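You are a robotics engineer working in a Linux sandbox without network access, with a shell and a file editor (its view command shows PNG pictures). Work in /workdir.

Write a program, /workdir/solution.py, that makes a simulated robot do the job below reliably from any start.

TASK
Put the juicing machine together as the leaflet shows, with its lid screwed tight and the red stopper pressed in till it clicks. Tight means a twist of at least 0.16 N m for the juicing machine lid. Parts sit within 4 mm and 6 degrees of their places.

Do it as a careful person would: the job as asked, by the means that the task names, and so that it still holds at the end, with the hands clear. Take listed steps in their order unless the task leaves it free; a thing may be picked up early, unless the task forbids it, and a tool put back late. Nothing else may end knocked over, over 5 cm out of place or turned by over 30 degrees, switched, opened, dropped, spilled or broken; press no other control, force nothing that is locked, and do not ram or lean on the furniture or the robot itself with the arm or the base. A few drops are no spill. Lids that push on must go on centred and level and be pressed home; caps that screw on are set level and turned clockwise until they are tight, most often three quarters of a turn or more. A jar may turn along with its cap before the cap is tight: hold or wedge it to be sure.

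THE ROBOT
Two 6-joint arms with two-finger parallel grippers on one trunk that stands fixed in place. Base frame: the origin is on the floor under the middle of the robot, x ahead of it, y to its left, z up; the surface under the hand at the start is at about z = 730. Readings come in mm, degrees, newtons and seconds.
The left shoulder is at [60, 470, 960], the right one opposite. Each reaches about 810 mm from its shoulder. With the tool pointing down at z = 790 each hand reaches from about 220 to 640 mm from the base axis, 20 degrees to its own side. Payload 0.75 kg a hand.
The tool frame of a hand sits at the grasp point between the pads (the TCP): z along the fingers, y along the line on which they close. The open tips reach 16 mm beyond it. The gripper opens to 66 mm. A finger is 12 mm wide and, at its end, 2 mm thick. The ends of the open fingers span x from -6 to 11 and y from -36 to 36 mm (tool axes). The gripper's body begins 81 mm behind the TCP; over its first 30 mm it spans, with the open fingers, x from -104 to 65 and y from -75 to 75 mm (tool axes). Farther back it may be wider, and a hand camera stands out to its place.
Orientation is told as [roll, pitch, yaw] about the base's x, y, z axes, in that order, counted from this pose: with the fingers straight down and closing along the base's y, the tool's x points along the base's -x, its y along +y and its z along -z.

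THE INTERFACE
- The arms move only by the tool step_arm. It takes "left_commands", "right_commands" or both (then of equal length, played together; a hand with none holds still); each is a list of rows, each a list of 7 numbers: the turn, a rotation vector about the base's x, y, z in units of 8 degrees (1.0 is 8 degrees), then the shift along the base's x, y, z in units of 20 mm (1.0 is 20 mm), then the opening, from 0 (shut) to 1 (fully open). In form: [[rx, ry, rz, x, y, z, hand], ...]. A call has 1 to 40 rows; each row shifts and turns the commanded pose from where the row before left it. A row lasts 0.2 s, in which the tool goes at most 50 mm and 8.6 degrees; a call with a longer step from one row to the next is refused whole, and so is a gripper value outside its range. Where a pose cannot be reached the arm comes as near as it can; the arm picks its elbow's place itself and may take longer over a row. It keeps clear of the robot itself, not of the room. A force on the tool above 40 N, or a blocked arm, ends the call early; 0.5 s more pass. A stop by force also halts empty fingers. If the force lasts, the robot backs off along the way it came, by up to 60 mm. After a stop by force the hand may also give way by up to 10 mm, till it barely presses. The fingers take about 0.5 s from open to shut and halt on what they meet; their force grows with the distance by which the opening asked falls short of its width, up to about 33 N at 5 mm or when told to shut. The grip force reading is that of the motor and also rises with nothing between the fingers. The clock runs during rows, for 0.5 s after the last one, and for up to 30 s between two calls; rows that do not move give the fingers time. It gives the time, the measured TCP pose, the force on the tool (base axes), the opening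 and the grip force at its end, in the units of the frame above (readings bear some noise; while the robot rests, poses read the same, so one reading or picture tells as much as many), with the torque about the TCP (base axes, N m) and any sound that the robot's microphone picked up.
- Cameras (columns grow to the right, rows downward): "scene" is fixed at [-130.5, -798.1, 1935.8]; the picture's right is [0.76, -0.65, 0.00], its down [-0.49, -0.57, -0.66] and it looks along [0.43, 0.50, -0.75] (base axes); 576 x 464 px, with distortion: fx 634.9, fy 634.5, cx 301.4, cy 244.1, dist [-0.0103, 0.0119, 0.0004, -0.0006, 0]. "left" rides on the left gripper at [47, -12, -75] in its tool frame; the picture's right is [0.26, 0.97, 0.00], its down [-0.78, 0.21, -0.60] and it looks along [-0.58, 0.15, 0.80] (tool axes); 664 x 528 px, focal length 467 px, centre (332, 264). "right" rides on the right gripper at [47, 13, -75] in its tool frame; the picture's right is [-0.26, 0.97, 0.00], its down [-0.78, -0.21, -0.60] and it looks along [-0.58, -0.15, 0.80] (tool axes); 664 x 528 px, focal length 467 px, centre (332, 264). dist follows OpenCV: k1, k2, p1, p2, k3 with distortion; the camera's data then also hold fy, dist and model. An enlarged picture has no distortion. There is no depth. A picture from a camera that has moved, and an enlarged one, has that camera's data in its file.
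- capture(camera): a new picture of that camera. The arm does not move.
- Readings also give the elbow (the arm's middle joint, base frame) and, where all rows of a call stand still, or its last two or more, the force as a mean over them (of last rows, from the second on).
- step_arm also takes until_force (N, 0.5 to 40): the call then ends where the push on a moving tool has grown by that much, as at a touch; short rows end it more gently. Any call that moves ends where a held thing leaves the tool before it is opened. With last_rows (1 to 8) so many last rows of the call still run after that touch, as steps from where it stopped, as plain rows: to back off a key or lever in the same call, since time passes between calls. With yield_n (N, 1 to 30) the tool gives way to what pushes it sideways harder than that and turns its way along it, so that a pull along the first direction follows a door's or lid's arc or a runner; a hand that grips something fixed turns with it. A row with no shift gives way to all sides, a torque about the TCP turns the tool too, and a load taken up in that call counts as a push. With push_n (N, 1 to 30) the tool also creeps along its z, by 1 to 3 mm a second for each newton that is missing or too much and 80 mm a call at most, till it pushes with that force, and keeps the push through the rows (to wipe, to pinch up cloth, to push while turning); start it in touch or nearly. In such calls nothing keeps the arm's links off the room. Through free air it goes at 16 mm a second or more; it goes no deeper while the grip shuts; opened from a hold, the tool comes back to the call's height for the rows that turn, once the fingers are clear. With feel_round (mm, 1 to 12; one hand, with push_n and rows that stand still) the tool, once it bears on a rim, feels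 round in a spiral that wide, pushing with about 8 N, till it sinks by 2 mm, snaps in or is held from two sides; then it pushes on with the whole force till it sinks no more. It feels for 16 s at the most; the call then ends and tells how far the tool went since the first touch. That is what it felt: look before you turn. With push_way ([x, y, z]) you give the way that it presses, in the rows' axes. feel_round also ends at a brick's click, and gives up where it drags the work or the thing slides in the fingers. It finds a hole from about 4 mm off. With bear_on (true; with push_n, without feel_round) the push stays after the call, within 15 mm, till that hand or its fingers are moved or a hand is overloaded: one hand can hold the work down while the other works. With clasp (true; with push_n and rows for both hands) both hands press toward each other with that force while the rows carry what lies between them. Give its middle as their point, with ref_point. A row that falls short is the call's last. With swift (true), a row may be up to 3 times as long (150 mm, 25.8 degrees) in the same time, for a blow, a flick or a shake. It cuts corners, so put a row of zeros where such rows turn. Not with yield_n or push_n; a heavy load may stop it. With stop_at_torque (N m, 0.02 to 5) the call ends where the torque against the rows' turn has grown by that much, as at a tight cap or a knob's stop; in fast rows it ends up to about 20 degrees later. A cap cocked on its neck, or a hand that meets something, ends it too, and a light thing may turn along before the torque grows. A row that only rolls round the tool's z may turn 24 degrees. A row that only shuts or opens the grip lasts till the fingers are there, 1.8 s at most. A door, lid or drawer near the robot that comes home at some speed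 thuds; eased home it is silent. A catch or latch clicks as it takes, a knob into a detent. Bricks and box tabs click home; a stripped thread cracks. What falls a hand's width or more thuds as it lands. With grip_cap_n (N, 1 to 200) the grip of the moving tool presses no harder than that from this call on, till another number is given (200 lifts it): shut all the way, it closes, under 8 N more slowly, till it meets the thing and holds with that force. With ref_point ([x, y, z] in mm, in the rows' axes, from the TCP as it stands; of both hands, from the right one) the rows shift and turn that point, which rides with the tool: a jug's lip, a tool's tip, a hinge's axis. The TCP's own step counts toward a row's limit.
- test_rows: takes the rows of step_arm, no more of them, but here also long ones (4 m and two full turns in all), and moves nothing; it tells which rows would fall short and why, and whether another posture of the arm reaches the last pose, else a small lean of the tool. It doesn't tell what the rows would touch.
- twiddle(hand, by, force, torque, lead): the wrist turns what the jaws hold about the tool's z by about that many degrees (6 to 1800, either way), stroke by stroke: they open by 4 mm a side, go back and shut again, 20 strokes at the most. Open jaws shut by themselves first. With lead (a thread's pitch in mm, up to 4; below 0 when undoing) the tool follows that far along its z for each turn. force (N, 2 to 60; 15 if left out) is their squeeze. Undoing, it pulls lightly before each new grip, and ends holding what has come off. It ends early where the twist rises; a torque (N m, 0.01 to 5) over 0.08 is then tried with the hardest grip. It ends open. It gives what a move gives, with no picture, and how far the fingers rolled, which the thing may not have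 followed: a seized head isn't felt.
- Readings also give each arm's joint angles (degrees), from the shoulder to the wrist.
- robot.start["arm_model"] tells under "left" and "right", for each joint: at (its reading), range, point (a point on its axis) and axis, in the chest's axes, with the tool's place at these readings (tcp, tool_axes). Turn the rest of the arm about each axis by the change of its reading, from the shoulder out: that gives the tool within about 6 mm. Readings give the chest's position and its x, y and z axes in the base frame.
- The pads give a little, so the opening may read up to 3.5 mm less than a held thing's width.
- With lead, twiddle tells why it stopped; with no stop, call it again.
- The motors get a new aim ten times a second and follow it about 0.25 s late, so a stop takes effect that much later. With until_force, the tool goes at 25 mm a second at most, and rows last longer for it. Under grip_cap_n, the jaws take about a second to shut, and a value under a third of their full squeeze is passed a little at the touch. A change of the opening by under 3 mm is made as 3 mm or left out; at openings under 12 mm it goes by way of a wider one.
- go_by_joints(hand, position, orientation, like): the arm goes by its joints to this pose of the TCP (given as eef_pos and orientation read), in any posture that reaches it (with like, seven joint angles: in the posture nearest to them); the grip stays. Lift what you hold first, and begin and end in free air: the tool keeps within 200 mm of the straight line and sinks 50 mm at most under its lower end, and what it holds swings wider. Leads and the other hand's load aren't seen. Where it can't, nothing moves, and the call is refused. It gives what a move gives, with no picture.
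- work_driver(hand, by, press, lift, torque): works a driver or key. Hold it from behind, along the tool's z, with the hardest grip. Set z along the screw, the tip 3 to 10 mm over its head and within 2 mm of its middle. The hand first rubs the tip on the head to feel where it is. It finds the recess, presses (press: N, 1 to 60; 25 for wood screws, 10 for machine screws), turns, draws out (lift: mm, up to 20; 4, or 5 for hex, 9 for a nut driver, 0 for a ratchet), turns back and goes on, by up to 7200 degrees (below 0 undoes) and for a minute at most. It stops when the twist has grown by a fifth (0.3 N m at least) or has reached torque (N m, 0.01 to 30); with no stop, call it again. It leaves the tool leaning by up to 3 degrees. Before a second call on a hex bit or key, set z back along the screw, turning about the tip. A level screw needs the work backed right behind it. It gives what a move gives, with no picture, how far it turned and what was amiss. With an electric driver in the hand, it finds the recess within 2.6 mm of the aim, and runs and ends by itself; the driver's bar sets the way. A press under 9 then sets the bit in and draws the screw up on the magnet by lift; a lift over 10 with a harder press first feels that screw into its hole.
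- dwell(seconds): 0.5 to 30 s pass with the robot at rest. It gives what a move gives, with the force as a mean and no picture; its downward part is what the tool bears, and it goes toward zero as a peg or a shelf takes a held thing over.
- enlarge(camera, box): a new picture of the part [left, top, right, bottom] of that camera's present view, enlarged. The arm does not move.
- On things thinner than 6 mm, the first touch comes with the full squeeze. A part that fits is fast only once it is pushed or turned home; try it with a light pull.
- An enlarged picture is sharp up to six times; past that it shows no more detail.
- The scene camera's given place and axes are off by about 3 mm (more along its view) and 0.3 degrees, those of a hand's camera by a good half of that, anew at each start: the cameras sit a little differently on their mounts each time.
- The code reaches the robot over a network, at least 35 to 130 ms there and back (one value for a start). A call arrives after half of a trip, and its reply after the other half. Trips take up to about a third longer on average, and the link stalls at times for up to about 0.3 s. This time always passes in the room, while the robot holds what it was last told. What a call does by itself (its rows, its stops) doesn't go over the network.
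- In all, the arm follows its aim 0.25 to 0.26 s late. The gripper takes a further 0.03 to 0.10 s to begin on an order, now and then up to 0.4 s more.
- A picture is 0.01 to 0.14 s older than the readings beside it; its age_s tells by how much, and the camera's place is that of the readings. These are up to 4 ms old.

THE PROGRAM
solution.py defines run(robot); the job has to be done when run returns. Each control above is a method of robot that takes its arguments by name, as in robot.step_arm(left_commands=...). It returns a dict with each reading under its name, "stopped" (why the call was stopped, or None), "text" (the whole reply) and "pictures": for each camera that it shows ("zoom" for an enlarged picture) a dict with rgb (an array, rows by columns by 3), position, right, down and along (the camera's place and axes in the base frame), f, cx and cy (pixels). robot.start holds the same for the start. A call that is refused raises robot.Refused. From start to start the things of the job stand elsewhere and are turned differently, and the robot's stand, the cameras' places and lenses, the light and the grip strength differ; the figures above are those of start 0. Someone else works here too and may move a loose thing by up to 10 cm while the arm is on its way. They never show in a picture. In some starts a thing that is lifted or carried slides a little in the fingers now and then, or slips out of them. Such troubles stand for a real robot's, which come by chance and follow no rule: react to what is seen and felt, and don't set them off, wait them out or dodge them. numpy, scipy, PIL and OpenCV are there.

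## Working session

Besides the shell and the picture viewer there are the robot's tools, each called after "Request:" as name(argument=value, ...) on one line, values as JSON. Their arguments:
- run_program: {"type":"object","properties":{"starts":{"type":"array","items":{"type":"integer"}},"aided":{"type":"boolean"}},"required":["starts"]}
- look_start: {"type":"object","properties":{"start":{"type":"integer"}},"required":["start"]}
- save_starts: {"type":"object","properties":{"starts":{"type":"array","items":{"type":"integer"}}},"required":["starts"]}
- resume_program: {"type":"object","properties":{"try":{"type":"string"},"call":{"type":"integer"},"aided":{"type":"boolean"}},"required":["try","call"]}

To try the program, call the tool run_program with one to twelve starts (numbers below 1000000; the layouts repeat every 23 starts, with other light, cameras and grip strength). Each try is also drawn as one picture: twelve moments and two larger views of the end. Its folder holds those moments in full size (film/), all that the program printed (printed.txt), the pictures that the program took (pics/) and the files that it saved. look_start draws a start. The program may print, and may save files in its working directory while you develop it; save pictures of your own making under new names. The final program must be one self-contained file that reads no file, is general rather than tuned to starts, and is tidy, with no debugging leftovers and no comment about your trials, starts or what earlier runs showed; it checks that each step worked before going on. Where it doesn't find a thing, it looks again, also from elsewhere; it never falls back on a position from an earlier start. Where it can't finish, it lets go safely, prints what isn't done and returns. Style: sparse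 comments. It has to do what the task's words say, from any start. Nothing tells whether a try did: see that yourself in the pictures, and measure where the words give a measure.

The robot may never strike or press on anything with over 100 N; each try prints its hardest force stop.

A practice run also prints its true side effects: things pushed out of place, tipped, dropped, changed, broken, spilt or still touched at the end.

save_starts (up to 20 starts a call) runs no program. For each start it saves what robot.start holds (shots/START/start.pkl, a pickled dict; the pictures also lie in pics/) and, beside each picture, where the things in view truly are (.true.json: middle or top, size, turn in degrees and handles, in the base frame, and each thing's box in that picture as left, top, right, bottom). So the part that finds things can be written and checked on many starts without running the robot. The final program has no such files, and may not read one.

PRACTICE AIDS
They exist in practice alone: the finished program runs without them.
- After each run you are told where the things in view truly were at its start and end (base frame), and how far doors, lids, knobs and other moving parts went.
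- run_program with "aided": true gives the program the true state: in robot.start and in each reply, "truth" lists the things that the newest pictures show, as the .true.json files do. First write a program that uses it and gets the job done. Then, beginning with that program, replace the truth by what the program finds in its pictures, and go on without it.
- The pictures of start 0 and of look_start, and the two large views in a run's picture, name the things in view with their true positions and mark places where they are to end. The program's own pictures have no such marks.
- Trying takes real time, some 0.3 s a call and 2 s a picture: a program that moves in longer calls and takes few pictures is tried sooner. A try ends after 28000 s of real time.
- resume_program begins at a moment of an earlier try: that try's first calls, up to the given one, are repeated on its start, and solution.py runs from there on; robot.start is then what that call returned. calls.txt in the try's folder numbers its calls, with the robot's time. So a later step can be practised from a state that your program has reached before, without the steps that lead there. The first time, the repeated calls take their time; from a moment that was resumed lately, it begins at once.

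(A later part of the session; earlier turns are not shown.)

```bash
cd /workdir; cat dev/p5_motion.py; cat dev/p6_find.py
```

```text
# ---------------------------------------------------------------- moving

CAMERA = Shape([Hull(box((30, 65), (-25, 25), (-100, -65)))])
LEAFLET = Shape([Hull(box((205, 210), (-260, 220), (0, 260)))])
SKIN_STEP = 5.0
EASY_RANGE = JOINT_RANGE + [(10, -10), (10, -10), (17, -10), (10, -10), (10, -10), (10, -10)]
OUT_OF_REACH = "out of reach"
STIFFNESS = np.array([1170, 2400, 3700, 1100, 3000, 170])  # N mm for each degree that a joint lags


class Failure(Exception):
    """A step did not work out."""


def length_of(start, end):
    twist = twist_between(start, end)
    return max(norm(twist[:3]), norm(twist[3:]) / DEG * 5)


def beyond(across, above):
    """The distance from a block, given how far a point lies past its side and past its top."""
    return np.hypot(np.maximum(across, 0), np.maximum(above, 0)) + np.minimum(np.maximum(across, above), 0)


class Space:
    """The room as one arm has to mind it, with its jaws at some gap and with some load."""

    def __init__(self, world, arm, ignore=(), gap=None, busy=()):
        self.arm, other = arm, world.other(arm)
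        fine = [(body.shape, body.pose) for body in world.known()
                if body not in ignore and body.parent is not arm and "tray" not in body.name]
        coarse = [] if other in ignore else other.solids() + [solid for pose in busy for solid in other.solids(pose)]
        tray = world.things["left tray"]
        if tray.local is not None:
            coarse.append((LEAFLET, tray.pose))
        self.tree = cKDTree(np.concatenate([carry(pose, shape.skin(SKIN_STEP)) for shape, pose in fine]
                                           + [carry(pose, shape.skin(14.0)) for shape, pose in coarse]),
                            balanced_tree=False, compact_nodes=False)
        gap = arm.gap if gap is None else gap
        self.hand = np.concatenate([shape.skin(7.0) + (0, side * gap / 2, 0) for side, shape in FINGERS.items()]
                                   + [PALM.skin(11.0), CAMERA.skin(11.0)])
        if arm.load and arm.load not in ignore:
            self.hand = np.r_[self.hand, carry(arm.load.local, arm.load.shape.skin(8.0))]

    def clearance(self, joints, enough=30.0):
        frames = self.arm.chain(np.atleast_2d(joints))
        points = np.concatenate([skin @ pose[:, :3, :3].transpose(0, 2, 1) + pose[:, None, :3, 3]
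                                 for skin, pose in ((self.hand, frames[5]), (LINK.skin(25.0), frames[3]))], 1)
        distance = self.tree.query(points, distance_upper_bound=enough)[0]
        x, y, z = np.moveaxis(points, 2, 0)
        stand, pedestal = beyond(x - 177, z - 837), beyond(np.hypot(x - 60, np.abs(y) - 470) - 120, z - 880)
        return np.minimum(np.min([distance, z - TABLE + 3, stand, pedestal], axis=(0, 2)), enough)

    def cost(self, *stations, margin=16.0):
        """How awkward each way of working is, given the tool poses that it takes; infinite if it cannot be done."""
        slack = np.min([self.arm.slack(poses) for poses in stations], axis=0)
        cost = np.where(slack > 2, (np.maximum(14 - slack, 0) / 5) ** 2, np.inf)
        fit = np.isfinite(cost)
        if fit.any():
            clear = np.min([self.clearance(self.arm.joints(poses[fit]), margin) for poses in stations], axis=0)
            squeeze = ((margin - clear) / 5) ** 2 + np.maximum(margin - 11 - clear, 0) ** 2
            cost[fit] += np.where(clear > margin - 14, squeeze, np.inf)
        return cost

    def swept(self, start, end):
        count = int((np.abs(end - start) * (10, 10, 8, 3, 4, 2.2)).max() / 18) + 2
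        return np.linspace(start, end, count)

    def way_out(self, joints, margin):
        """Joint angles that lead straight out of a tight spot, as far as that helps."""
        arm, pose = self.arm, self.arm.chain(joints)[5]
        best = self.clearance(joints, margin)[0], joints[None]
        inward = unit((arm.shoulder - pose[:3, 3]) * (1, 1, 0))
        for way in (UP, -pose[:3, 2], unit(UP + 0.4 * inward), inward):
            if best[0] >= margin:
                break
            poses = shifted(pose, np.arange(0, 170, 12)[:, None] * way)
            path = arm.joints(poses)
            clear = self.clearance(path, margin)
            usable = np.cumprod((clear > clear[0] - 2) & (arm.slack(poses) > min(arm.slack(pose) - 1, 7)))
            last = (clear * usable).argmax()
            if clear[last] > best[0] + 1:
                best = clear[last], path[:last + 1]
        return best[1]

    def route(self, start, end, rng, margin):
        """Joint angles from start to end along which everything keeps clear; None if there are none."""
        arm = self.arm
        leaving, entering = self.way_out(start, margin), self.way_out(end, margin)
        start, end = leaving[-1], entering[-1]
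        ends = self.clearance([start, end], margin)
        between = arm.chain(start + rng.choice([0, 0, 0.25, 0.5, 0.75, 1, 1], (90, 1)) * (end - start))[5]
        back = between[:, :3, 3] - arm.shoulder
        back = -back / np.linalg.norm(back, axis=1)[:, None] * (1, 1, 0) * rng.random((90, 1)) ** 2 * 220
        detours = arm.joints(shifted(between, back + UP * rng.random((90, 1)) ** 1.5 * 260 + rng.normal(0, 20, (90, 3))))
        detours = np.clip(detours - arm.offsets, *EASY_RANGE.T) + arm.offsets
        nodes = np.r_[[start, end], detours[self.clearance(detours, margin) >= margin]]
        cost = np.linalg.norm((nodes[:, None] - nodes) * (3, 3, 2, 1, 1, 0.7), axis=2) + 8
        passed = {}
        for _ in range(250):
            before = dijkstra(cost, indices=1, return_predecessors=True)[1]
            if before[0] < 0:
                break
            path = [0]
            while path[-1] != 1:
                path.append(before[path[-1]])
            for i, j in zip(path, path[1:]):
                if (i, j) not in passed:
                    sweep = self.swept(nodes[i], nodes[j])
                    steps = np.arange(len(sweep))
                    needed = np.minimum(ends[0] - 1.5 + 2 * steps if i == 0 else margin,
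                                        ends[1] - 1.5 + 2 * steps[::-1] if j == 1 else margin)
                    passed[i, j] = (self.clearance(sweep, margin) >= np.minimum(needed, margin)).all()
                if not passed[i, j]:
                    cost[i, j] = cost[j, i] = 0
                    break
            else:
                legs = [self.swept(nodes[i], nodes[j])[1:] for i, j in zip(path, path[1:])]
                return np.concatenate([leaving[1:], *legs, entering[-2::-1]])
        return None


class Mover:
    """Moves the hands to true poses."""

    def __init__(self, world):
        self.world, self.robot = world, world.robot

    def play(self, arm, rows, **options):
        self.world.seen.clear()
        for first in range(0, len(rows), 40):
            reply = self.robot.step_arm(**{arm.name + "_commands": rows[first:first + 40]}, **options)
            self.world.note(reply)
            if OUT_OF_REACH in reply["text"]:
                reply = dict(reply, stopped=OUT_OF_REACH)
            if reply["stopped"]:
                break
        return reply

    def command(self, arm, aims, rest=1, **options):
        """Sends the joints' aims, one a row, and notes how far the joints end up behind the last one."""
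        poses = arm.chain(np.r_[[arm.joints(arm.read) + arm.lag], aims] + arm.sag)[5]
        steps = [twist_between(*pair) for pair in zip(poses, poses[1:])] + [np.zeros(6)] * rest
        reply = self.play(arm, [[*(step[3:] / DEG / 8).tolist(), *(step[:3] / 20).tolist(), arm.opening]
                                for step in steps], **options)
        arm.lag = np.zeros(6) if reply["stopped"] else aims[-1] - arm.joints(arm.read)
        return reply

    def drive(self, arm, path, touching=False, **options):
        """Goes through these joint readings, aiming each joint ahead by what its friction holds back."""
        start, lag, aims = arm.joints(arm.read), arm.lag, []
        steps = np.diff(np.r_[[start], path], axis=0)
        for joints, step in zip(path, steps):
            wrist = arm.chain(joints)[4][:2, 3] - arm.shoulder[:2]
            band = np.array([0.1, 0.33 + 0.001 * norm(wrist), 0.3, 0.18, 0.2, 0.1])
            lag = np.clip(lag + 6 * step, -band, band)
            aims.append(joints + lag)
        reply = self.command(arm, aims, **options)
        held_up = touching and arm.read[2, 3] > arm.chain(path[-1])[5][2, 3] + 0.5
        if not held_up and not reply["stopped"]:
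            # A joint that went one way all along lags by its whole friction band; the rest is sag.
            moved = arm.joints(arm.read) - start
            one_way = (np.abs(moved) > 0.15) & (np.abs(steps).sum(0) < np.abs(steps.sum(0)) + 0.2)
            lag = np.where(one_way, np.sign(moved) * band, np.clip(arm.lag, -band, band))
            arm.sag, arm.lag = arm.sag + arm.lag - lag, lag
        return reply

    def strain(self, arm, pose, force, rows=4):
        """Aims beyond the pose by as much as it takes to exert this force there."""
        now = arm.joints(arm.read)
        lag = arm.joints(arm.reading_for(pose)) - now + force @ arm.jacobian()[:3] / DEG / STIFFNESS
        lag[0] = np.clip(lag[0], -6.5, 6.5)
        rows = max(rows, int(np.abs(lag - arm.lag).max() / 1.5) + 1)
        return self.command(arm, now + np.linspace(arm.lag, lag, rows + 1)[1:])

    def follow(self, arm, poses, speed, **options):
        """Leads the hand through the poses, gently at both ends; speed is in mm a second."""
        path = [arm.read] + [arm.reading_for(pose) for pose in poses]
        marks = np.cumsum([0] + [length_of(a, b) + 1e-6 for a, b in zip(path, path[1:])])
        count = int(marks[-1] / (0.2 * speed)) + 1
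        if count > 2:
            count += 2
        pace = np.minimum(np.minimum(np.arange(count), np.arange(count)[::-1]) + 1, 3)
        joints = []
        for place in np.interp(np.cumsum(pace) / pace.sum() * marks[-1], marks, np.arange(len(path))):
            i = min(int(place), len(path) - 2)
            joints.append(arm.joints(twisted(path[i], twist_between(path[i], path[i + 1]) * (place - i))))
        return self.drive(arm, joints, **options)

    def straight(self, arm, pose, speed=80.0, **options):
        count = int(length_of(arm.pose, pose) / 25) + 1
        twist = twist_between(arm.pose, pose)
        return self.follow(arm, [twisted(arm.pose, twist * (i + 1) / count) for i in range(count)], speed, **options)

    def nudge(self, arm, pose, point, rows=1, **options):
        """A short move that gets one point right, and spares the large joints small steps as they stick."""
        weigh = lever(point - arm.place) / spread(0.2, 0.7)[:, None]
        rates, miss = weigh @ arm.jacobian(), weigh @ twist_between(arm.pose, pose)
        moving = np.abs(np.linalg.solve(rates, miss)) >= (0.15, 0.7, 0, 0, 0, 0)
        change = np.linalg.lstsq(rates * moving, miss, rcond=1e-6)[0]
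        return self.drive(arm, [arm.joints(arm.read) + change * (i + 1) / rows for i in range(rows)], **options)

    def reach(self, arm, pose, within=1.0, point=None, speed=80.0):
        """Goes straight to the pose, and corrects what the soft joints leave over."""
        local = np.zeros(3) if point is None else carry(inverse(arm.pose), point)
        if length_of(arm.pose, pose) > 15:
            self.check(arm, self.straight(arm, pose, speed))
        for _ in range(4):
            turn_left = norm(twist_between(arm.pose, pose)[3:]) / DEG
            if norm((carry(pose, local) - carry(arm.pose, local)) * (1, 1, 0.5)) < within and turn_left < 1 + within / 2:
                break
            self.check(arm, self.nudge(arm, pose, carry(arm.pose, local)))
        if norm(arm.place - pose[:3, 3]) > 7:
            raise Failure(f"the {arm.name} hand falls short")

    def travel(self, arm, pose):
        """Goes to the pose round whatever is in the way, the slower the narrower the way is."""
        space = Space(self.world, arm)
        for margin in (18, 18, 13, 13, 9):
            joints = space.route(arm.joints(arm.pose), arm.joints(pose), self.world.rng, margin)
            if joints is not None:
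                arm.sag = (arm.sag + SAG) / 2
                reply = self.follow(arm, list(arm.chain(joints)[5]), margin * (7 if arm.load else 9))
                if reply["stopped"] != OUT_OF_REACH:
                    return self.check(arm, reply)
        raise Failure(f"no free way for the {arm.name} hand")

    def check(self, arm, reply):
        if reply["stopped"]:
            raise Failure(f"the {arm.name} arm was {reply['stopped']}")

    def relax(self, arm):
        """Takes back whatever push the arm exerts, so that it does not spring when let free."""
        self.strain(arm, arm.pose, np.zeros(3), 2)

    def roll(self, arm, step, count, lead=0.0, **options):
        """Turns the upright hand clockwise by some steps of its last joint; it sinks by the lead for each degree."""
        rate = np.linalg.solve(arm.jacobian(), [0, 0, -lead, 0, 0, 0]) + (0, 0, 0, 0, 0, 1)
        aims = arm.joints(arm.read) + arm.lag + np.arange(1, count + 1)[:, None] * step * rate
        return self.command(arm, aims, **options)

    def jaws(self, arm, gap, **options):
        arm.opening = float(np.clip(gap / FULL_GAP, 0, 1))
        return self.play(arm, [[0] * 6 + [arm.opening]] * 2, **options)


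def viewpoint(arm, target, heading, dip, distance):
    """The tool pose from which the hand's camera sees the target between the open fingers."""
    axes = about("z", heading) @ about("y", dip - 60) @ DOWN_POSE
    sight = axes @ unit((-0.5, 0.13 * arm.side, 0.866))
    return frame(target - distance * sight - axes @ (47, -12 * arm.side, -75), axes)
# ---------------------------------------------------------------- finding things

# Colours as log green, log red over green and log green over blue.
PAINT = {"beaker": (5.1, -0.08, 0.0), "cup": (4.2, -0.05, -0.02), "sieve": (4.8, 0.6, 0.7), "bowl": (4.7, -0.13, -0.03),
         "seal": (4.8, 0.6, 0.7), "cage": (4.85, -0.37, 0.5), "strainer": (4.3, -0.04, -0.02), "auger": (4.3, 0.31, 0.26),
         "lid": (4.6, -0.1, -0.03), "hopper": (5.25, 0.0, 0.06), "pusher": (4.15, -0.03, -0.01),
         "stopper": (4.15, 1.1, 0.03), "left tray": (4.85, -0.28, 0.0), "right tray": (4.85, -0.28, 0.0)}
KEYED = ("base", "bowl", "left tray", "right tray")


class View:
    """A picture kept together with the pose that its camera had beside an anchor, a thing at rest."""

    def __init__(self, world, picture, anchor):
        self.picture, self.anchor = picture, anchor
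        self.local = inverse(anchor.pose) @ picture.camera.pose
        level = np.log(cv2.blur(picture.rgb, (3, 3)).astype(np.float32) + 12)
        self.tint = np.dstack([level[..., 1], level[..., 0] - level[..., 1], level[..., 1] - level[..., 2]])
        cells = np.moveaxis(np.indices(picture.size // 8 + 1), 0, 2).reshape(-1, 2) * 8 + 4
        far = self.eye[:3, 3] + 3000 * picture.rays(self.eye, cells)
        hidden = np.any([shape.hides(pose, self.eye[:3, 3], far)
                         for arm in world.arms.values() for shape, pose in arm.solids()], axis=0)
        self.free = ~hidden.reshape(picture.size // 8 + 1)

    @property
    def eye(self):
        return self.anchor.pose @ self.local

    def sample(self, poses, points):
        pixels, depth = self.picture.project(self.eye, points @ poses[:, :3, :3].transpose(0, 2, 1) + poses[:, None, :3, 3])
        whole = np.clip(pixels, 0, self.picture.size - 1).astype(np.int32)
        return pixels, whole, self.picture.inside(pixels) & (depth > 40) & self.free[whole[..., 0] // 8, whole[..., 1] // 8]

    def evidence(self, body, poses, coarse):
        """How well the body would explain the picture at each pose, and how much of it would show."""
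        shape, rng = body.shape, np.random.default_rng(0)
        score, shown = np.zeros((2, len(poses)))
        middles, depth = self.picture.project(self.eye, poses[:, :3, :3] @ shape.middle + poses[:, :3, 3])
        chosen = (depth > 60) & self.picture.inside(middles, -40)
        if not chosen.any():
            return score, shown
        poses = poses[chosen]
        eyes = np.einsum("nji,nj->ni", poses[:, :3, :3], self.eye[:3, 3] - poses[:, :3, 3])
        if body.name not in KEYED:
            poses = poses @ spun(np.arctan2(eyes[:, 1], eyes[:, 0]) / DEG)
            eyes = np.c_[np.hypot(eyes[:, 0], eyes[:, 1]), 0 * eyes[:, 0], eyes[:, 2]]
        eye = np.median(eyes, axis=0)
        points, tangents, _ = shape.edges(eye, shape.size / 20)
        seen = rng.permutation(np.flatnonzero(~shape.hides(frame(), eye, points)))[:50 if coarse else 250]
        pixels, _, free = self.sample(poses, points[seen])
        along = self.sample(poses, points[seen] + tangents[seen])[0] - pixels
        blur = (3 if self.picture.f / np.median(depth[chosen]) < 1.3 else 6) if coarse else 1.5
        edge = self.picture.match(pixels, along[..., ::-1] * (1, -1), blur) * (blur / 1.5) ** 0.5
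        score[chosen], shown[chosen] = (edge * free).mean(1), free.mean(1)
        if body.name in PAINT:
            points = rng.permutation(shape.skin(SKIN_STEP))[:120]
            _, whole, free = self.sample(poses, points[~shape.hides(frame(), eye, points)][:16 if coarse else 60])
            tolerance = np.r_[0.45, 0.09 + 0.2 * np.abs(PAINT[body.name][1:])]
            off = ((self.tint[whole[..., 1], whole[..., 0]] - PAINT[body.name]) / tolerance) ** 2
            weight = {"stopper": 1.5, "seal": 0.6}.get(body.name, 0.3)
            score[chosen] += weight * ((np.exp(-0.5 * off.sum(2)) - 0.3) * free).mean(1)
        return score, shown


def postures(body):
    """The tilts at which the body can rest, the usual one first."""
    return (90, 180) if body.name == "stopper" else (0,) if body.name in KEYED else (0, 85)


def resting(body, tilt=None):
    """The body's pose over the point on which it rests."""
    tilt = postures(body)[0] if tilt is None else tilt
    pose = frame(axes=about("y", tilt)) @ frame(-UP * body.shape.middle)
    return shifted(pose, -UP * carry(pose, body.shape.corners)[:, 2].min())


def floor_under(world, points):
    height = np.full(len(points), TABLE)
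    for tray in (world.things["left tray"], world.things["right tray"]):
        if tray.local is not None:
            height[(np.abs(carry(inverse(tray.pose), points)[:, :2]) < (172, 157)).all(1)] = TRAY
    return height


def grid(xs, ys, step, turns=(0,)):
    return np.stack(np.meshgrid(np.arange(*xs, step), np.arange(*ys, step), turns), 3).reshape(-1, 3)


def likeliest(world, body, views, xs, ys, tilt=None):
    """The resting pose within these bounds that best explains the views."""
    large, posture = body.name == "base" or "tray" in body.name, resting(body, tilt)
    lying = 45 < tilt_of(posture) < 135
    if large:
        heading = 0 if body.local is None else bearing(body.pose[:3, 0])
        spots = grid(xs, ys, 6.0, heading + np.arange(-6, 7, 3))
        rounds = [(6, 2, range(-4, 5)), (2, 1, (-0.5, 0, 0.5))]
    elif lying:
        spots = grid(xs, ys, 6.0, range(0, 360, 45))
        rounds = [(12, 3, range(0, 360, 15)), (3, 1, (-8, -4, 0, 4, 8))]
    else:
        spots = grid(xs, ys, 5.0)
        rounds = [(6, 1.5, [0])] + [(0, 1, range(0, 360, 2)), (2, 1, (-2, -1, 0, 1, 2))] * (body.name in KEYED)

    def rate(spots, coarse):
        points = spots * (1, 1, 0)
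        points[:, 2] = TABLE if large else floor_under(world, points)
        poses, scores = frame(points, about("z", spots[:, 2])) @ posture, np.zeros(len(spots))
        for group in [spots[:, 2] == angle for angle in np.unique(spots[:, 2])] if lying else [slice(None)]:
            score, shown = np.sum([view.evidence(body, poses[group], coarse) for view in views], axis=0)
            scores[group] = score / (shown + 0.6)
        return scores, poses

    for other in world.known():
        if other is not body and "tray" not in other.name and not other.parent and not large:
            centre = other.middle if other.lying else other.place
            taken = np.linalg.norm(spots[:, :2] - centre[:2], axis=1) < min(other.shape.radius, 60)
            if other.name == "base":
                taken |= (np.abs(carry(inverse(other.pose), spots * (1, 1, 0))[:, :2] + (90, 0)) < (60, 115)).all(1)
            spots = spots[~taken]
    rough, results = rate(spots, True)[0], []
    for _ in range(3):
        spot = spots[rough.argmax()]
        rough[np.linalg.norm((spots - spot)[:, :2], axis=1) < 20] = -1
        for reach, step, turns in rounds:
            near = spot + grid((-reach, reach + 0.1), (-reach, reach + 0.1), step, turns)
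            scores, poses = rate(near, False)
            spot = near[scores.argmax()]
        results.append((poses[scores.argmax()], scores.max()))
    return max(results, key=lambda result: result[1])[0]
```

```bash
cd /workdir; cat dev/p1_geometry.py dev/p2_shapes.py
```

```text
"""Assembles the juicing machine in the order of its leaflet.

Every part is a known shape whose edges are fitted to the pictures. One Kalman filter holds the
poses of all parts together with the errors of the two arms and of the cameras, so that each
picture, from whichever camera, tells where the hands and the parts really are.
Lengths are in mm; angles are in degrees, except in twists, which turn by radians.
"""
import cv2
import numpy as np
from scipy.sparse.csgraph import dijkstra
from scipy.spatial import ConvexHull, cKDTree
from scipy.spatial.transform import Rotation

TABLE, TRAY = 730.0, 735.0
UP = np.array([0.0, 0.0, 1.0])
DOWN_POSE = np.diag([-1.0, 1.0, -1.0])
DEG = np.pi / 180


# ---------------------------------------------------------------- geometry

def turn(vector):
    return Rotation.from_rotvec(vector).as_matrix()


def about(axis, angle):
    i, j = {"x": (1, 2), "y": (2, 0), "z": (0, 1)}[axis]
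    cos, sin = np.cos(np.multiply(angle, DEG)), np.sin(np.multiply(angle, DEG))
    axes = np.tile(np.eye(3), np.shape(angle) + (1, 1))
    axes[..., i, i], axes[..., i, j], axes[..., j, i], axes[..., j, j] = cos, -sin, sin, cos
    return axes


def frame(point=(0, 0, 0), axes=np.eye(3)):
    pose = np.tile(np.eye(4), np.broadcast_shapes(np.shape(point)[:-1], np.shape(axes)[:-2]) + (1, 1))
    pose[..., :3, :3], pose[..., :3, 3] = axes, point
    return pose


def spun(angle):
    return frame(axes=about("z", angle))


def inverse(pose):
    return np.linalg.inv(pose)


def carry(pose, points):
    return np.asarray(points, float) @ pose[:3, :3].T + pose[:3, 3]


def twisted(pose, twist):
    """The pose shifted by twist[:3] and turned about its own origin by twist[3:]."""
    return frame(pose[:3, 3] + twist[:3], turn(twist[3:]) @ pose[:3, :3])


def twist_between(start, end):
    spin = Rotation.from_matrix(end[:3, :3] @ start[:3, :3].T).as_rotvec()
    return np.r_[end[:3, 3] - start[:3, 3], spin]


def shifted(pose, by):
    return frame(pose[..., :3, 3] + by, pose[..., :3, :3])


def norm(vector):
    return float(np.linalg.norm(vector))


def unit(vector):
    return np.asarray(vector, float) / max(norm(vector), 1e-9)


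def bearing(vector):
    return float(np.arctan2(vector[1], vector[0]) / DEG)


def wrapped(angle):
    return (angle + 180) % 360 - 180


def tilt_of(pose):
    return float(np.arccos(np.clip(pose[2, 2], -1, 1)) / DEG)


def polar(radius, angle, z=0.0):
    return np.array([radius * np.cos(angle * DEG), radius * np.sin(angle * DEG), z])


def lever(offset):
    """Carries a twist over to a point that lies at this offset from its centre."""
    x, y, z = offset
    matrix = np.eye(6)
    matrix[:3, 3:] = [[0, z, -y], [-z, 0, x], [y, -x, 0]]
    return matrix


def both(axes):
    return np.kron(np.eye(2), axes)


def spread(mm, degrees):
    return np.r_[np.ones(3) * mm, np.ones(3) * np.multiply(degrees, DEG)]


class Lathe:
    """A surface of revolution about an upright axis, given by its (radius, height) profile."""

    def __init__(self, profile, at=(0, 0), opaque=True):
        self.profile = np.array(profile, float)
        self.at = np.r_[at[:2], 0.0]
        self.opaque = opaque

    def hides(self, eye, rays, ends):
        eye = eye - self.at
        (r0, z0), (r1, z1) = self.profile[:-1].T, self.profile[1:].T
        z1 = np.where(abs(z1 - z0) < 0.02, z0 + 0.02, z1)
        slope = (r1 - r0) / (z1 - z0)
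        start, rate = r0 + slope * (eye[2] - z0), slope * rays[:, 2:]
        a = (rays[:, :2] ** 2).sum(1)[:, None] - rate ** 2
        b = (rays[:, :2] @ eye[:2])[:, None] - start * rate
        square = b * b - a * (eye[:2] @ eye[:2] - start ** 2)
        root, a = np.sqrt(np.maximum(square, 0)), np.where(abs(a) < 1e-9, 1e-9, a)
        hit = np.zeros(len(rays), bool)
        for t in ((-b - root) / a, (-b + root) / a):
            z = eye[2] + t * rays[:, 2:]
            hit |= ((square > 0) & (t > 0) & (t < ends[:, None]) & ((z - z0) * (z - z1) <= 0)).any(1)
        return hit

    def skin(self, step):
        points = []
        for start, end in zip(self.profile[:-1], self.profile[1:]):
            for radius, z in np.linspace(start, end, int(norm(end - start) / step) + 2):
                angle = np.linspace(0, 2 * np.pi, int(2 * np.pi * radius / step) + 1, endpoint=False)
                points.append(np.stack([radius * np.cos(angle), radius * np.sin(angle), z + 0 * angle], 1))
        return np.concatenate(points) + self.at

    def corners(self):
        return np.array([polar(r, a, z) + self.at for r, z in self.profile for a in range(0, 360, 30)])


class Hull:
    """A convex solid."""

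    def __init__(self, points, margin=0.0):
        self.points = np.array(points, float)
        self.planes = np.unique(ConvexHull(self.points).equations.round(5), axis=0)
        self.margin = margin
        self.opaque = True

    def hides(self, eye, rays, ends):
        height = self.planes[:, :3] @ eye + self.planes[:, 3] - self.margin
        rate = rays @ self.planes[:, :3].T
        t = -height / np.where(abs(rate) < 1e-9, 1e-9, rate)
        enter = np.where(rate <= -1e-9, t, -np.inf).max(1)
        leave = np.where(rate > -1e-9, t, np.inf).min(1)
        return (enter < np.minimum(leave, ends)) & (enter > 0)

    def skin(self, step):
        points = []
        for corners in self.points[ConvexHull(self.points).simplices]:
            n = int(np.linalg.norm(corners - np.roll(corners, 1, 0), axis=1).max() / step) + 1
            points.append(np.array([(i, j, n - i - j) for i in range(n + 1) for j in range(n + 1 - i)]) / n @ corners)
        return np.concatenate(points)

    def corners(self):
        return self.points


def box(xs, ys, zs, angle=0.0):
    return np.array([[x, y, z] for x in xs for y in ys for z in zs], float) @ about("z", angle).T


def box_edges(xs, ys, zs, angle=0.0):
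    points = box(xs, ys, zs, angle)
    pairs = [(0, 4), (1, 5), (2, 6), (3, 7), (4, 5), (6, 7), (4, 6), (5, 7)]
    return [points[list(pair)] for pair in pairs]


class Shape:
    """Solids, and the edges that show in pictures: rings, straight lines and outlines of cones.

    A ring is (radius, height[, x, y[, from angle, to angle]]), a cone (r0, z0, r1, z1[, x, y]).
    The contrast is below one for clear and glossy things, whose edges show only in part.
    """

    def __init__(self, solids, rings=(), cones=(), lines=(), contrast=1.0):
        self.solids, self.contrast = solids, contrast
        self.rings = [tuple(ring) + (0, 0, 0, 360)[len(ring) - 2:] for ring in rings]
        self.cones = [tuple(cone) + (0, 0)[len(cone) - 4:] for cone in cones]
        self.lines = [np.array(line[i:i + 2], float) for line in lines for i in range(len(line) - 1)]
        self.corners = np.concatenate([solid.corners() for solid in solids])
        self.middle = (self.corners.min(0) + self.corners.max(0)) / 2
        self.size = np.linalg.norm(self.corners - self.middle, axis=1).max()
        self.height = self.corners[:, 2].max()
        self.radius = np.hypot(*self.corners[:, :2].T).max()
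        self.skins = {}

    def edges(self, eye, step):
        """Points about one step apart on all edges seen from the eye, with tangents and edge numbers."""
        pieces = []
        for radius, z, x, y, first, last in self.rings:
            count = max(int((last - first) * DEG * radius / step), int((last - first) / 24), 2)
            angle = (first + (np.arange(count) + 0.5) / count * (last - first)) * DEG
            cos, sin = np.cos(angle), np.sin(angle)
            pieces.append((np.stack([x + radius * cos, y + radius * sin, z + 0 * cos], 1),
                           np.stack([-sin, cos, 0 * cos], 1)))
        lines = list(self.lines)
        for r0, z0, r1, z1, x, y in self.cones:
            away = eye[:2] - (x, y)
            ratio = (r0 + (r1 - r0) / (z1 - z0) * (eye[2] - z0)) / max(norm(away), 1e-6)
            for side in (-1, 1):
                angle = bearing(away) + side * np.arccos(np.clip(ratio, -1, 1)) / DEG
                ends = np.array([polar(r0, angle, z0), polar(r1, angle, z1)]) + (x, y, 0)
                lines.append(ends if abs(ratio) < 0.97 else ends[[0, 0]])
        for start, end in lines:
            count = int(norm(end - start) / step)
            along = (np.arange(count)[:, None] + 0.5) / max(count, 1)
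            pieces.append((start + along * (end - start), np.tile(unit(end - start), (count, 1))))
        numbers = np.concatenate([np.full(len(piece[0]), i) for i, piece in enumerate(pieces)])
        return np.concatenate([p[0] for p in pieces]), np.concatenate([p[1] for p in pieces]), numbers

    def hides(self, pose, eye, points, slack=2.5):
        """Which of the points this shape hides from the eye."""
        back = inverse(pose)
        eye = carry(back, eye)
        rays = carry(back, points) - eye
        length = np.linalg.norm(rays, axis=1)
        along = np.clip(rays @ (self.middle - eye) / length ** 2, 0, 1)
        near = np.linalg.norm(eye + along[:, None] * rays - self.middle, axis=1) < self.size + 5
        hidden = np.zeros(len(points), bool)
        if near.any():
            for solid in self.solids:
                if solid.opaque:
                    hidden[near] |= solid.hides(eye, rays[near], 1 - slack / length[near])
        return hidden

    def skin(self, step):
        """Points about one step apart all over the surface."""
        if step not in self.skins:
            points = np.concatenate([solid.skin(step) for solid in self.solids])
            self.skins[step] = points[np.unique(np.round(points / (0.8 * step)), axis=0, return_index=True)[1]]
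        return self.skins[step]
# ---------------------------------------------------------------- the parts

DECK = 140.0
JUICE_SIDE, PULP_SIDE = 215.0, 145.0
SPOUT_RADIUS, SPOUT_TOP = 109.5, 24.0
RING_RADIUS, PLATE_TOP = 125.3, 11.0


def tray_shape():
    solids, lines = [Hull(box((-174, 174), (-159, 159), (0, 4.5)))], []
    for angle, half, side in ((0, 175, 140), (90, 160, 155), (180, 175, 140), (270, 160, 155)):
        solids.append(Hull(box((half - 2.7, half - 0.3), (-side - 10, side + 10), (0, 8.7), angle)))
        lines += [box([half - inset], (-side, side), [z], angle) for inset, z in ((0, 9), (3, 9), (0, 0.5))]
    return Shape(solids, lines=lines)


def base_shape():
    half = [(-153, 105), (-148, 117), (-136, 121.6), (-55, 121.6), (58.3, 62.8), (71, 47), (76.5, 22)]
    outline = half + [(x, -y) for x, y in half[::-1]]
    seats = [tuple(polar(RING_RADIUS, side)[:2]) for side in (JUICE_SIDE, PULP_SIDE)]
    solids = [Hull([(x, y, z) for x, y in outline for z in (0, 10)]),
              Lathe([(66, 10), (69.4, 22), (69.4, DECK), (9.6, DECK), (9.6, 156), (7.3, 157), (7.3, 183), (0, 186)]),
              Lathe([(69.4, DECK), (69.4, 156), (65, 156), (65, DECK)])]
    solids += [Lathe([(42.5, 10), (42.5, 15), (39, 15), (39, 10)], at) for at in seats]
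    rings = [(69.6, 128.6), (7.7, 183.2), (10, 155.7)]
    rings += [(r, 156.1, 0, 0, *span) for r in (65.0, 69.5) for span in ((-132, 132), (158, 202))]
    rings += [(r, z, *at) for at in seats for r, z in ((42.4, 14.7), (39.4, 14.3))]
    lines = [[(x, y, z) for x, y in outline + outline[:1]] for z in (3.7, 9.8)]
    return Shape(solids, rings, [(71, 40, 70.8, 120), (7.6, 158, 7.6, 182), (10, 143, 10, 155)], lines)


def bowl_shape():
    pulp, juice = ((62, 115), (-10.5, 10.5), (1.2, 21.5), PULP_SIDE), ((62, 99), (-10.5, 10.5), (1.2, 16.5), JUICE_SIDE)
    x, y, _ = polar(SPOUT_RADIUS, JUICE_SIDE)
    solids = [Lathe([(15.5, 0), (62.5, 0), (64.5, 85), (61.5, 85), (59, 5), (15.5, 5), (15.5, 0)], opaque=False),
              Hull(box(*pulp)), Hull(box(*juice)),
              Lathe([(7, 0), (11.5, 0), (11.5, SPOUT_TOP), (7, SPOUT_TOP), (7, 0)], (x, y))]
    rings = [(64.7, 84.7), (61.5, 85), (62.3, 0.8), (58.5, 5.3), (15.5, 2.7),
             (11.6, 24.2, x, y), (7.2, 24.1, x, y), (11.2, -0.5, x, y)]
    cones = [(62.5, 0, 64.5, 85), (11.5, 0, 11.5, 23, x, y)]
    return Shape(solids, rings, cones, box_edges(*pulp) + box_edges(*juice), contrast=0.6)


def cage_shape():
    hoops = [Lathe([(53, 52.5), (57.7, 52.5), (57.7, 62), (53, 61), (53, 52.5)]),
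             Lathe([(47, 0), (55.7, 1), (55.7, 8), (47, 8), (47, 0)])]
    bars = Lathe([(54, 8), (56, 53)], opaque=False)
    rings = [(57.8, 62), (53, 60.8), (53.2, 52.5), (57.5, 52.3), (55.8, 8), (47, 8), (55.5, 1.6), (47.2, 0.3)]
    return Shape(hoops + [bars], rings)


CUP_PROFILE = [(0, 0), (36.5, 0), (43, 95), (40, 95), (33.7, 4), (0, 4)]
SHAPES = {
    "base": base_shape(),
    "beaker": Shape([Lathe(CUP_PROFILE, opaque=False)],
                    [(43, 95), (40, 95), (41.8, 72), (40.5, 51.8), (39, 29.8), (36.4, 0), (33.9, 4.5)],
                    [(36.5, 0, 43, 95)], contrast=0.5),
    "cup": Shape([Lathe(CUP_PROFILE)], [(42.9, 95), (40, 95), (36.5, 0.5)], [(36.3, 0, 42.8, 95)]),
    "sieve": Shape([Lathe([(0, 0), (25, 0), (38, 17), (38.5, 26.5), (46, 26.5), (46, 31), (35.5, 31), (34, 18),
                           (23.5, 2.5), (0, 2.5)])],
                   [(46, 31), (35.5, 31.1), (45.8, 26.6), (34, 18), (38, 17), (25, 0)], [(25, 0, 37, 16)]),
    "bowl": bowl_shape(),
    "seal": Shape([Lathe([(10.5, 1.5), (15, 0), (15, 5), (18.6, 5), (19, 19), (10.5, 19), (10.5, 1.5)])],
                  [(19, 19), (10.5, 19.1), (18.6, 5), (10.7, 1.7)], [(18.8, 5, 19, 19)]),
    "cage": cage_shape(),
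    "strainer": Shape([Lathe([(30, 0), (39, 1), (39, 8), (50.5, 67.5), (59, 67.5), (59.3, 74), (48.8, 74),
                              (47.5, 65.5), (37, 8), (30, 8), (30, 0)])],
                      [(59.3, 74), (48.8, 74), (58.8, 67.5), (47.5, 65.5), (38.7, 7.5), (39.2, 1.4)],
                      [(39.4, 8, 50.4, 67)]),
    "auger": Shape([Lathe([(0, 0), (26.4, 0), (33, 30), (34, 49.6), (20, 57.4), (10.8, 57.4), (10.7, 78), (0, 80)])],
                   [(10.7, 78), (10.9, 57.4), (34, 49.7), (27, 0.3)], [(10.9, 58, 10.9, 78)], contrast=0.75),
    "lid": Shape([Lathe([(66, 0), (70.3, 0), (70.3, 15), (60, 14.8), (66, 0)]),
                  Lathe([(60, 14.8), (27, 15.5), (27, 81), (24, 81), (24, 12)], opaque=False)],
                 [(70.2, 15), (60, 14.8), (69.8, -0.5), (26.8, 79.8), (24, 80), (27, 15.5)], [(27, 15, 27, 80)],
                 contrast=0.85),
    "hopper": Shape([Lathe([(27.8, 1), (31.3, 0), (31, 17), (54.6, 43), (53, 44), (28, 18), (23, 17.5), (23, 14),
                            (28, 14), (27.8, 1)])],
                    [(54.6, 43.3), (22.8, 17.5), (31.4, 0.2), (27.8, 1)], [(31.3, 0, 31, 16), (30.6, 17, 54.5, 43)]),
    "pusher": Shape([Lathe([(0, 0), (21.3, 1), (21.3, 52), (27.6, 52), (28, 55.8), (14, 56.8), (16.8, 84.3),
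                            (13, 89.7), (0, 90)])],
                    [(27.8, 56.2), (27.5, 51.5), (16.8, 84.3), (13, 89.7), (14, 56.8), (21.8, 1.8)],
                    [(21.3, 2, 21.3, 52), (14, 57, 16.9, 84)], contrast=0.85),
    "stopper": Shape([Lathe([(0, 0), (6.6, 0), (6.6, 14), (10.8, 14), (10.8, 29.5), (9, 31.4), (0, 31.4)])],
                     [(6.6, 0.4), (10.9, 14.1), (10.2, 31.5)], [(6.7, 1, 6.7, 14), (10.9, 14, 10.9, 30)]),
    "tray": tray_shape(),
}


def finger_shape(side):
    sections = [(16, -6, 7, 0, 2.5), (-40, -23, 24, 5, 24), (-50, -27, 28, 6, 26), (-71, -20, 20, 7, 26)]
    return Shape([Hull([(x, side * y, z) for z, x0, x1, y0, y1 in sections for x in (x0, x1) for y in (y0, y1)], 2.0)])


FINGERS = {side: finger_shape(side) for side in (-1, 1)}
PALM = Shape([Hull(box((-22, 30), (-75, 75), (-100, -71)), 2.0), Hull(box((-42, 28), (-32, 32), (-215, -100)), 2.0),
              Hull(box((-118, -42), (-24, 24), (-152, -108)), 2.0)])
LINK = Shape([Hull(box((-28, 28), (-32, 32), (-20, 320)))])
```

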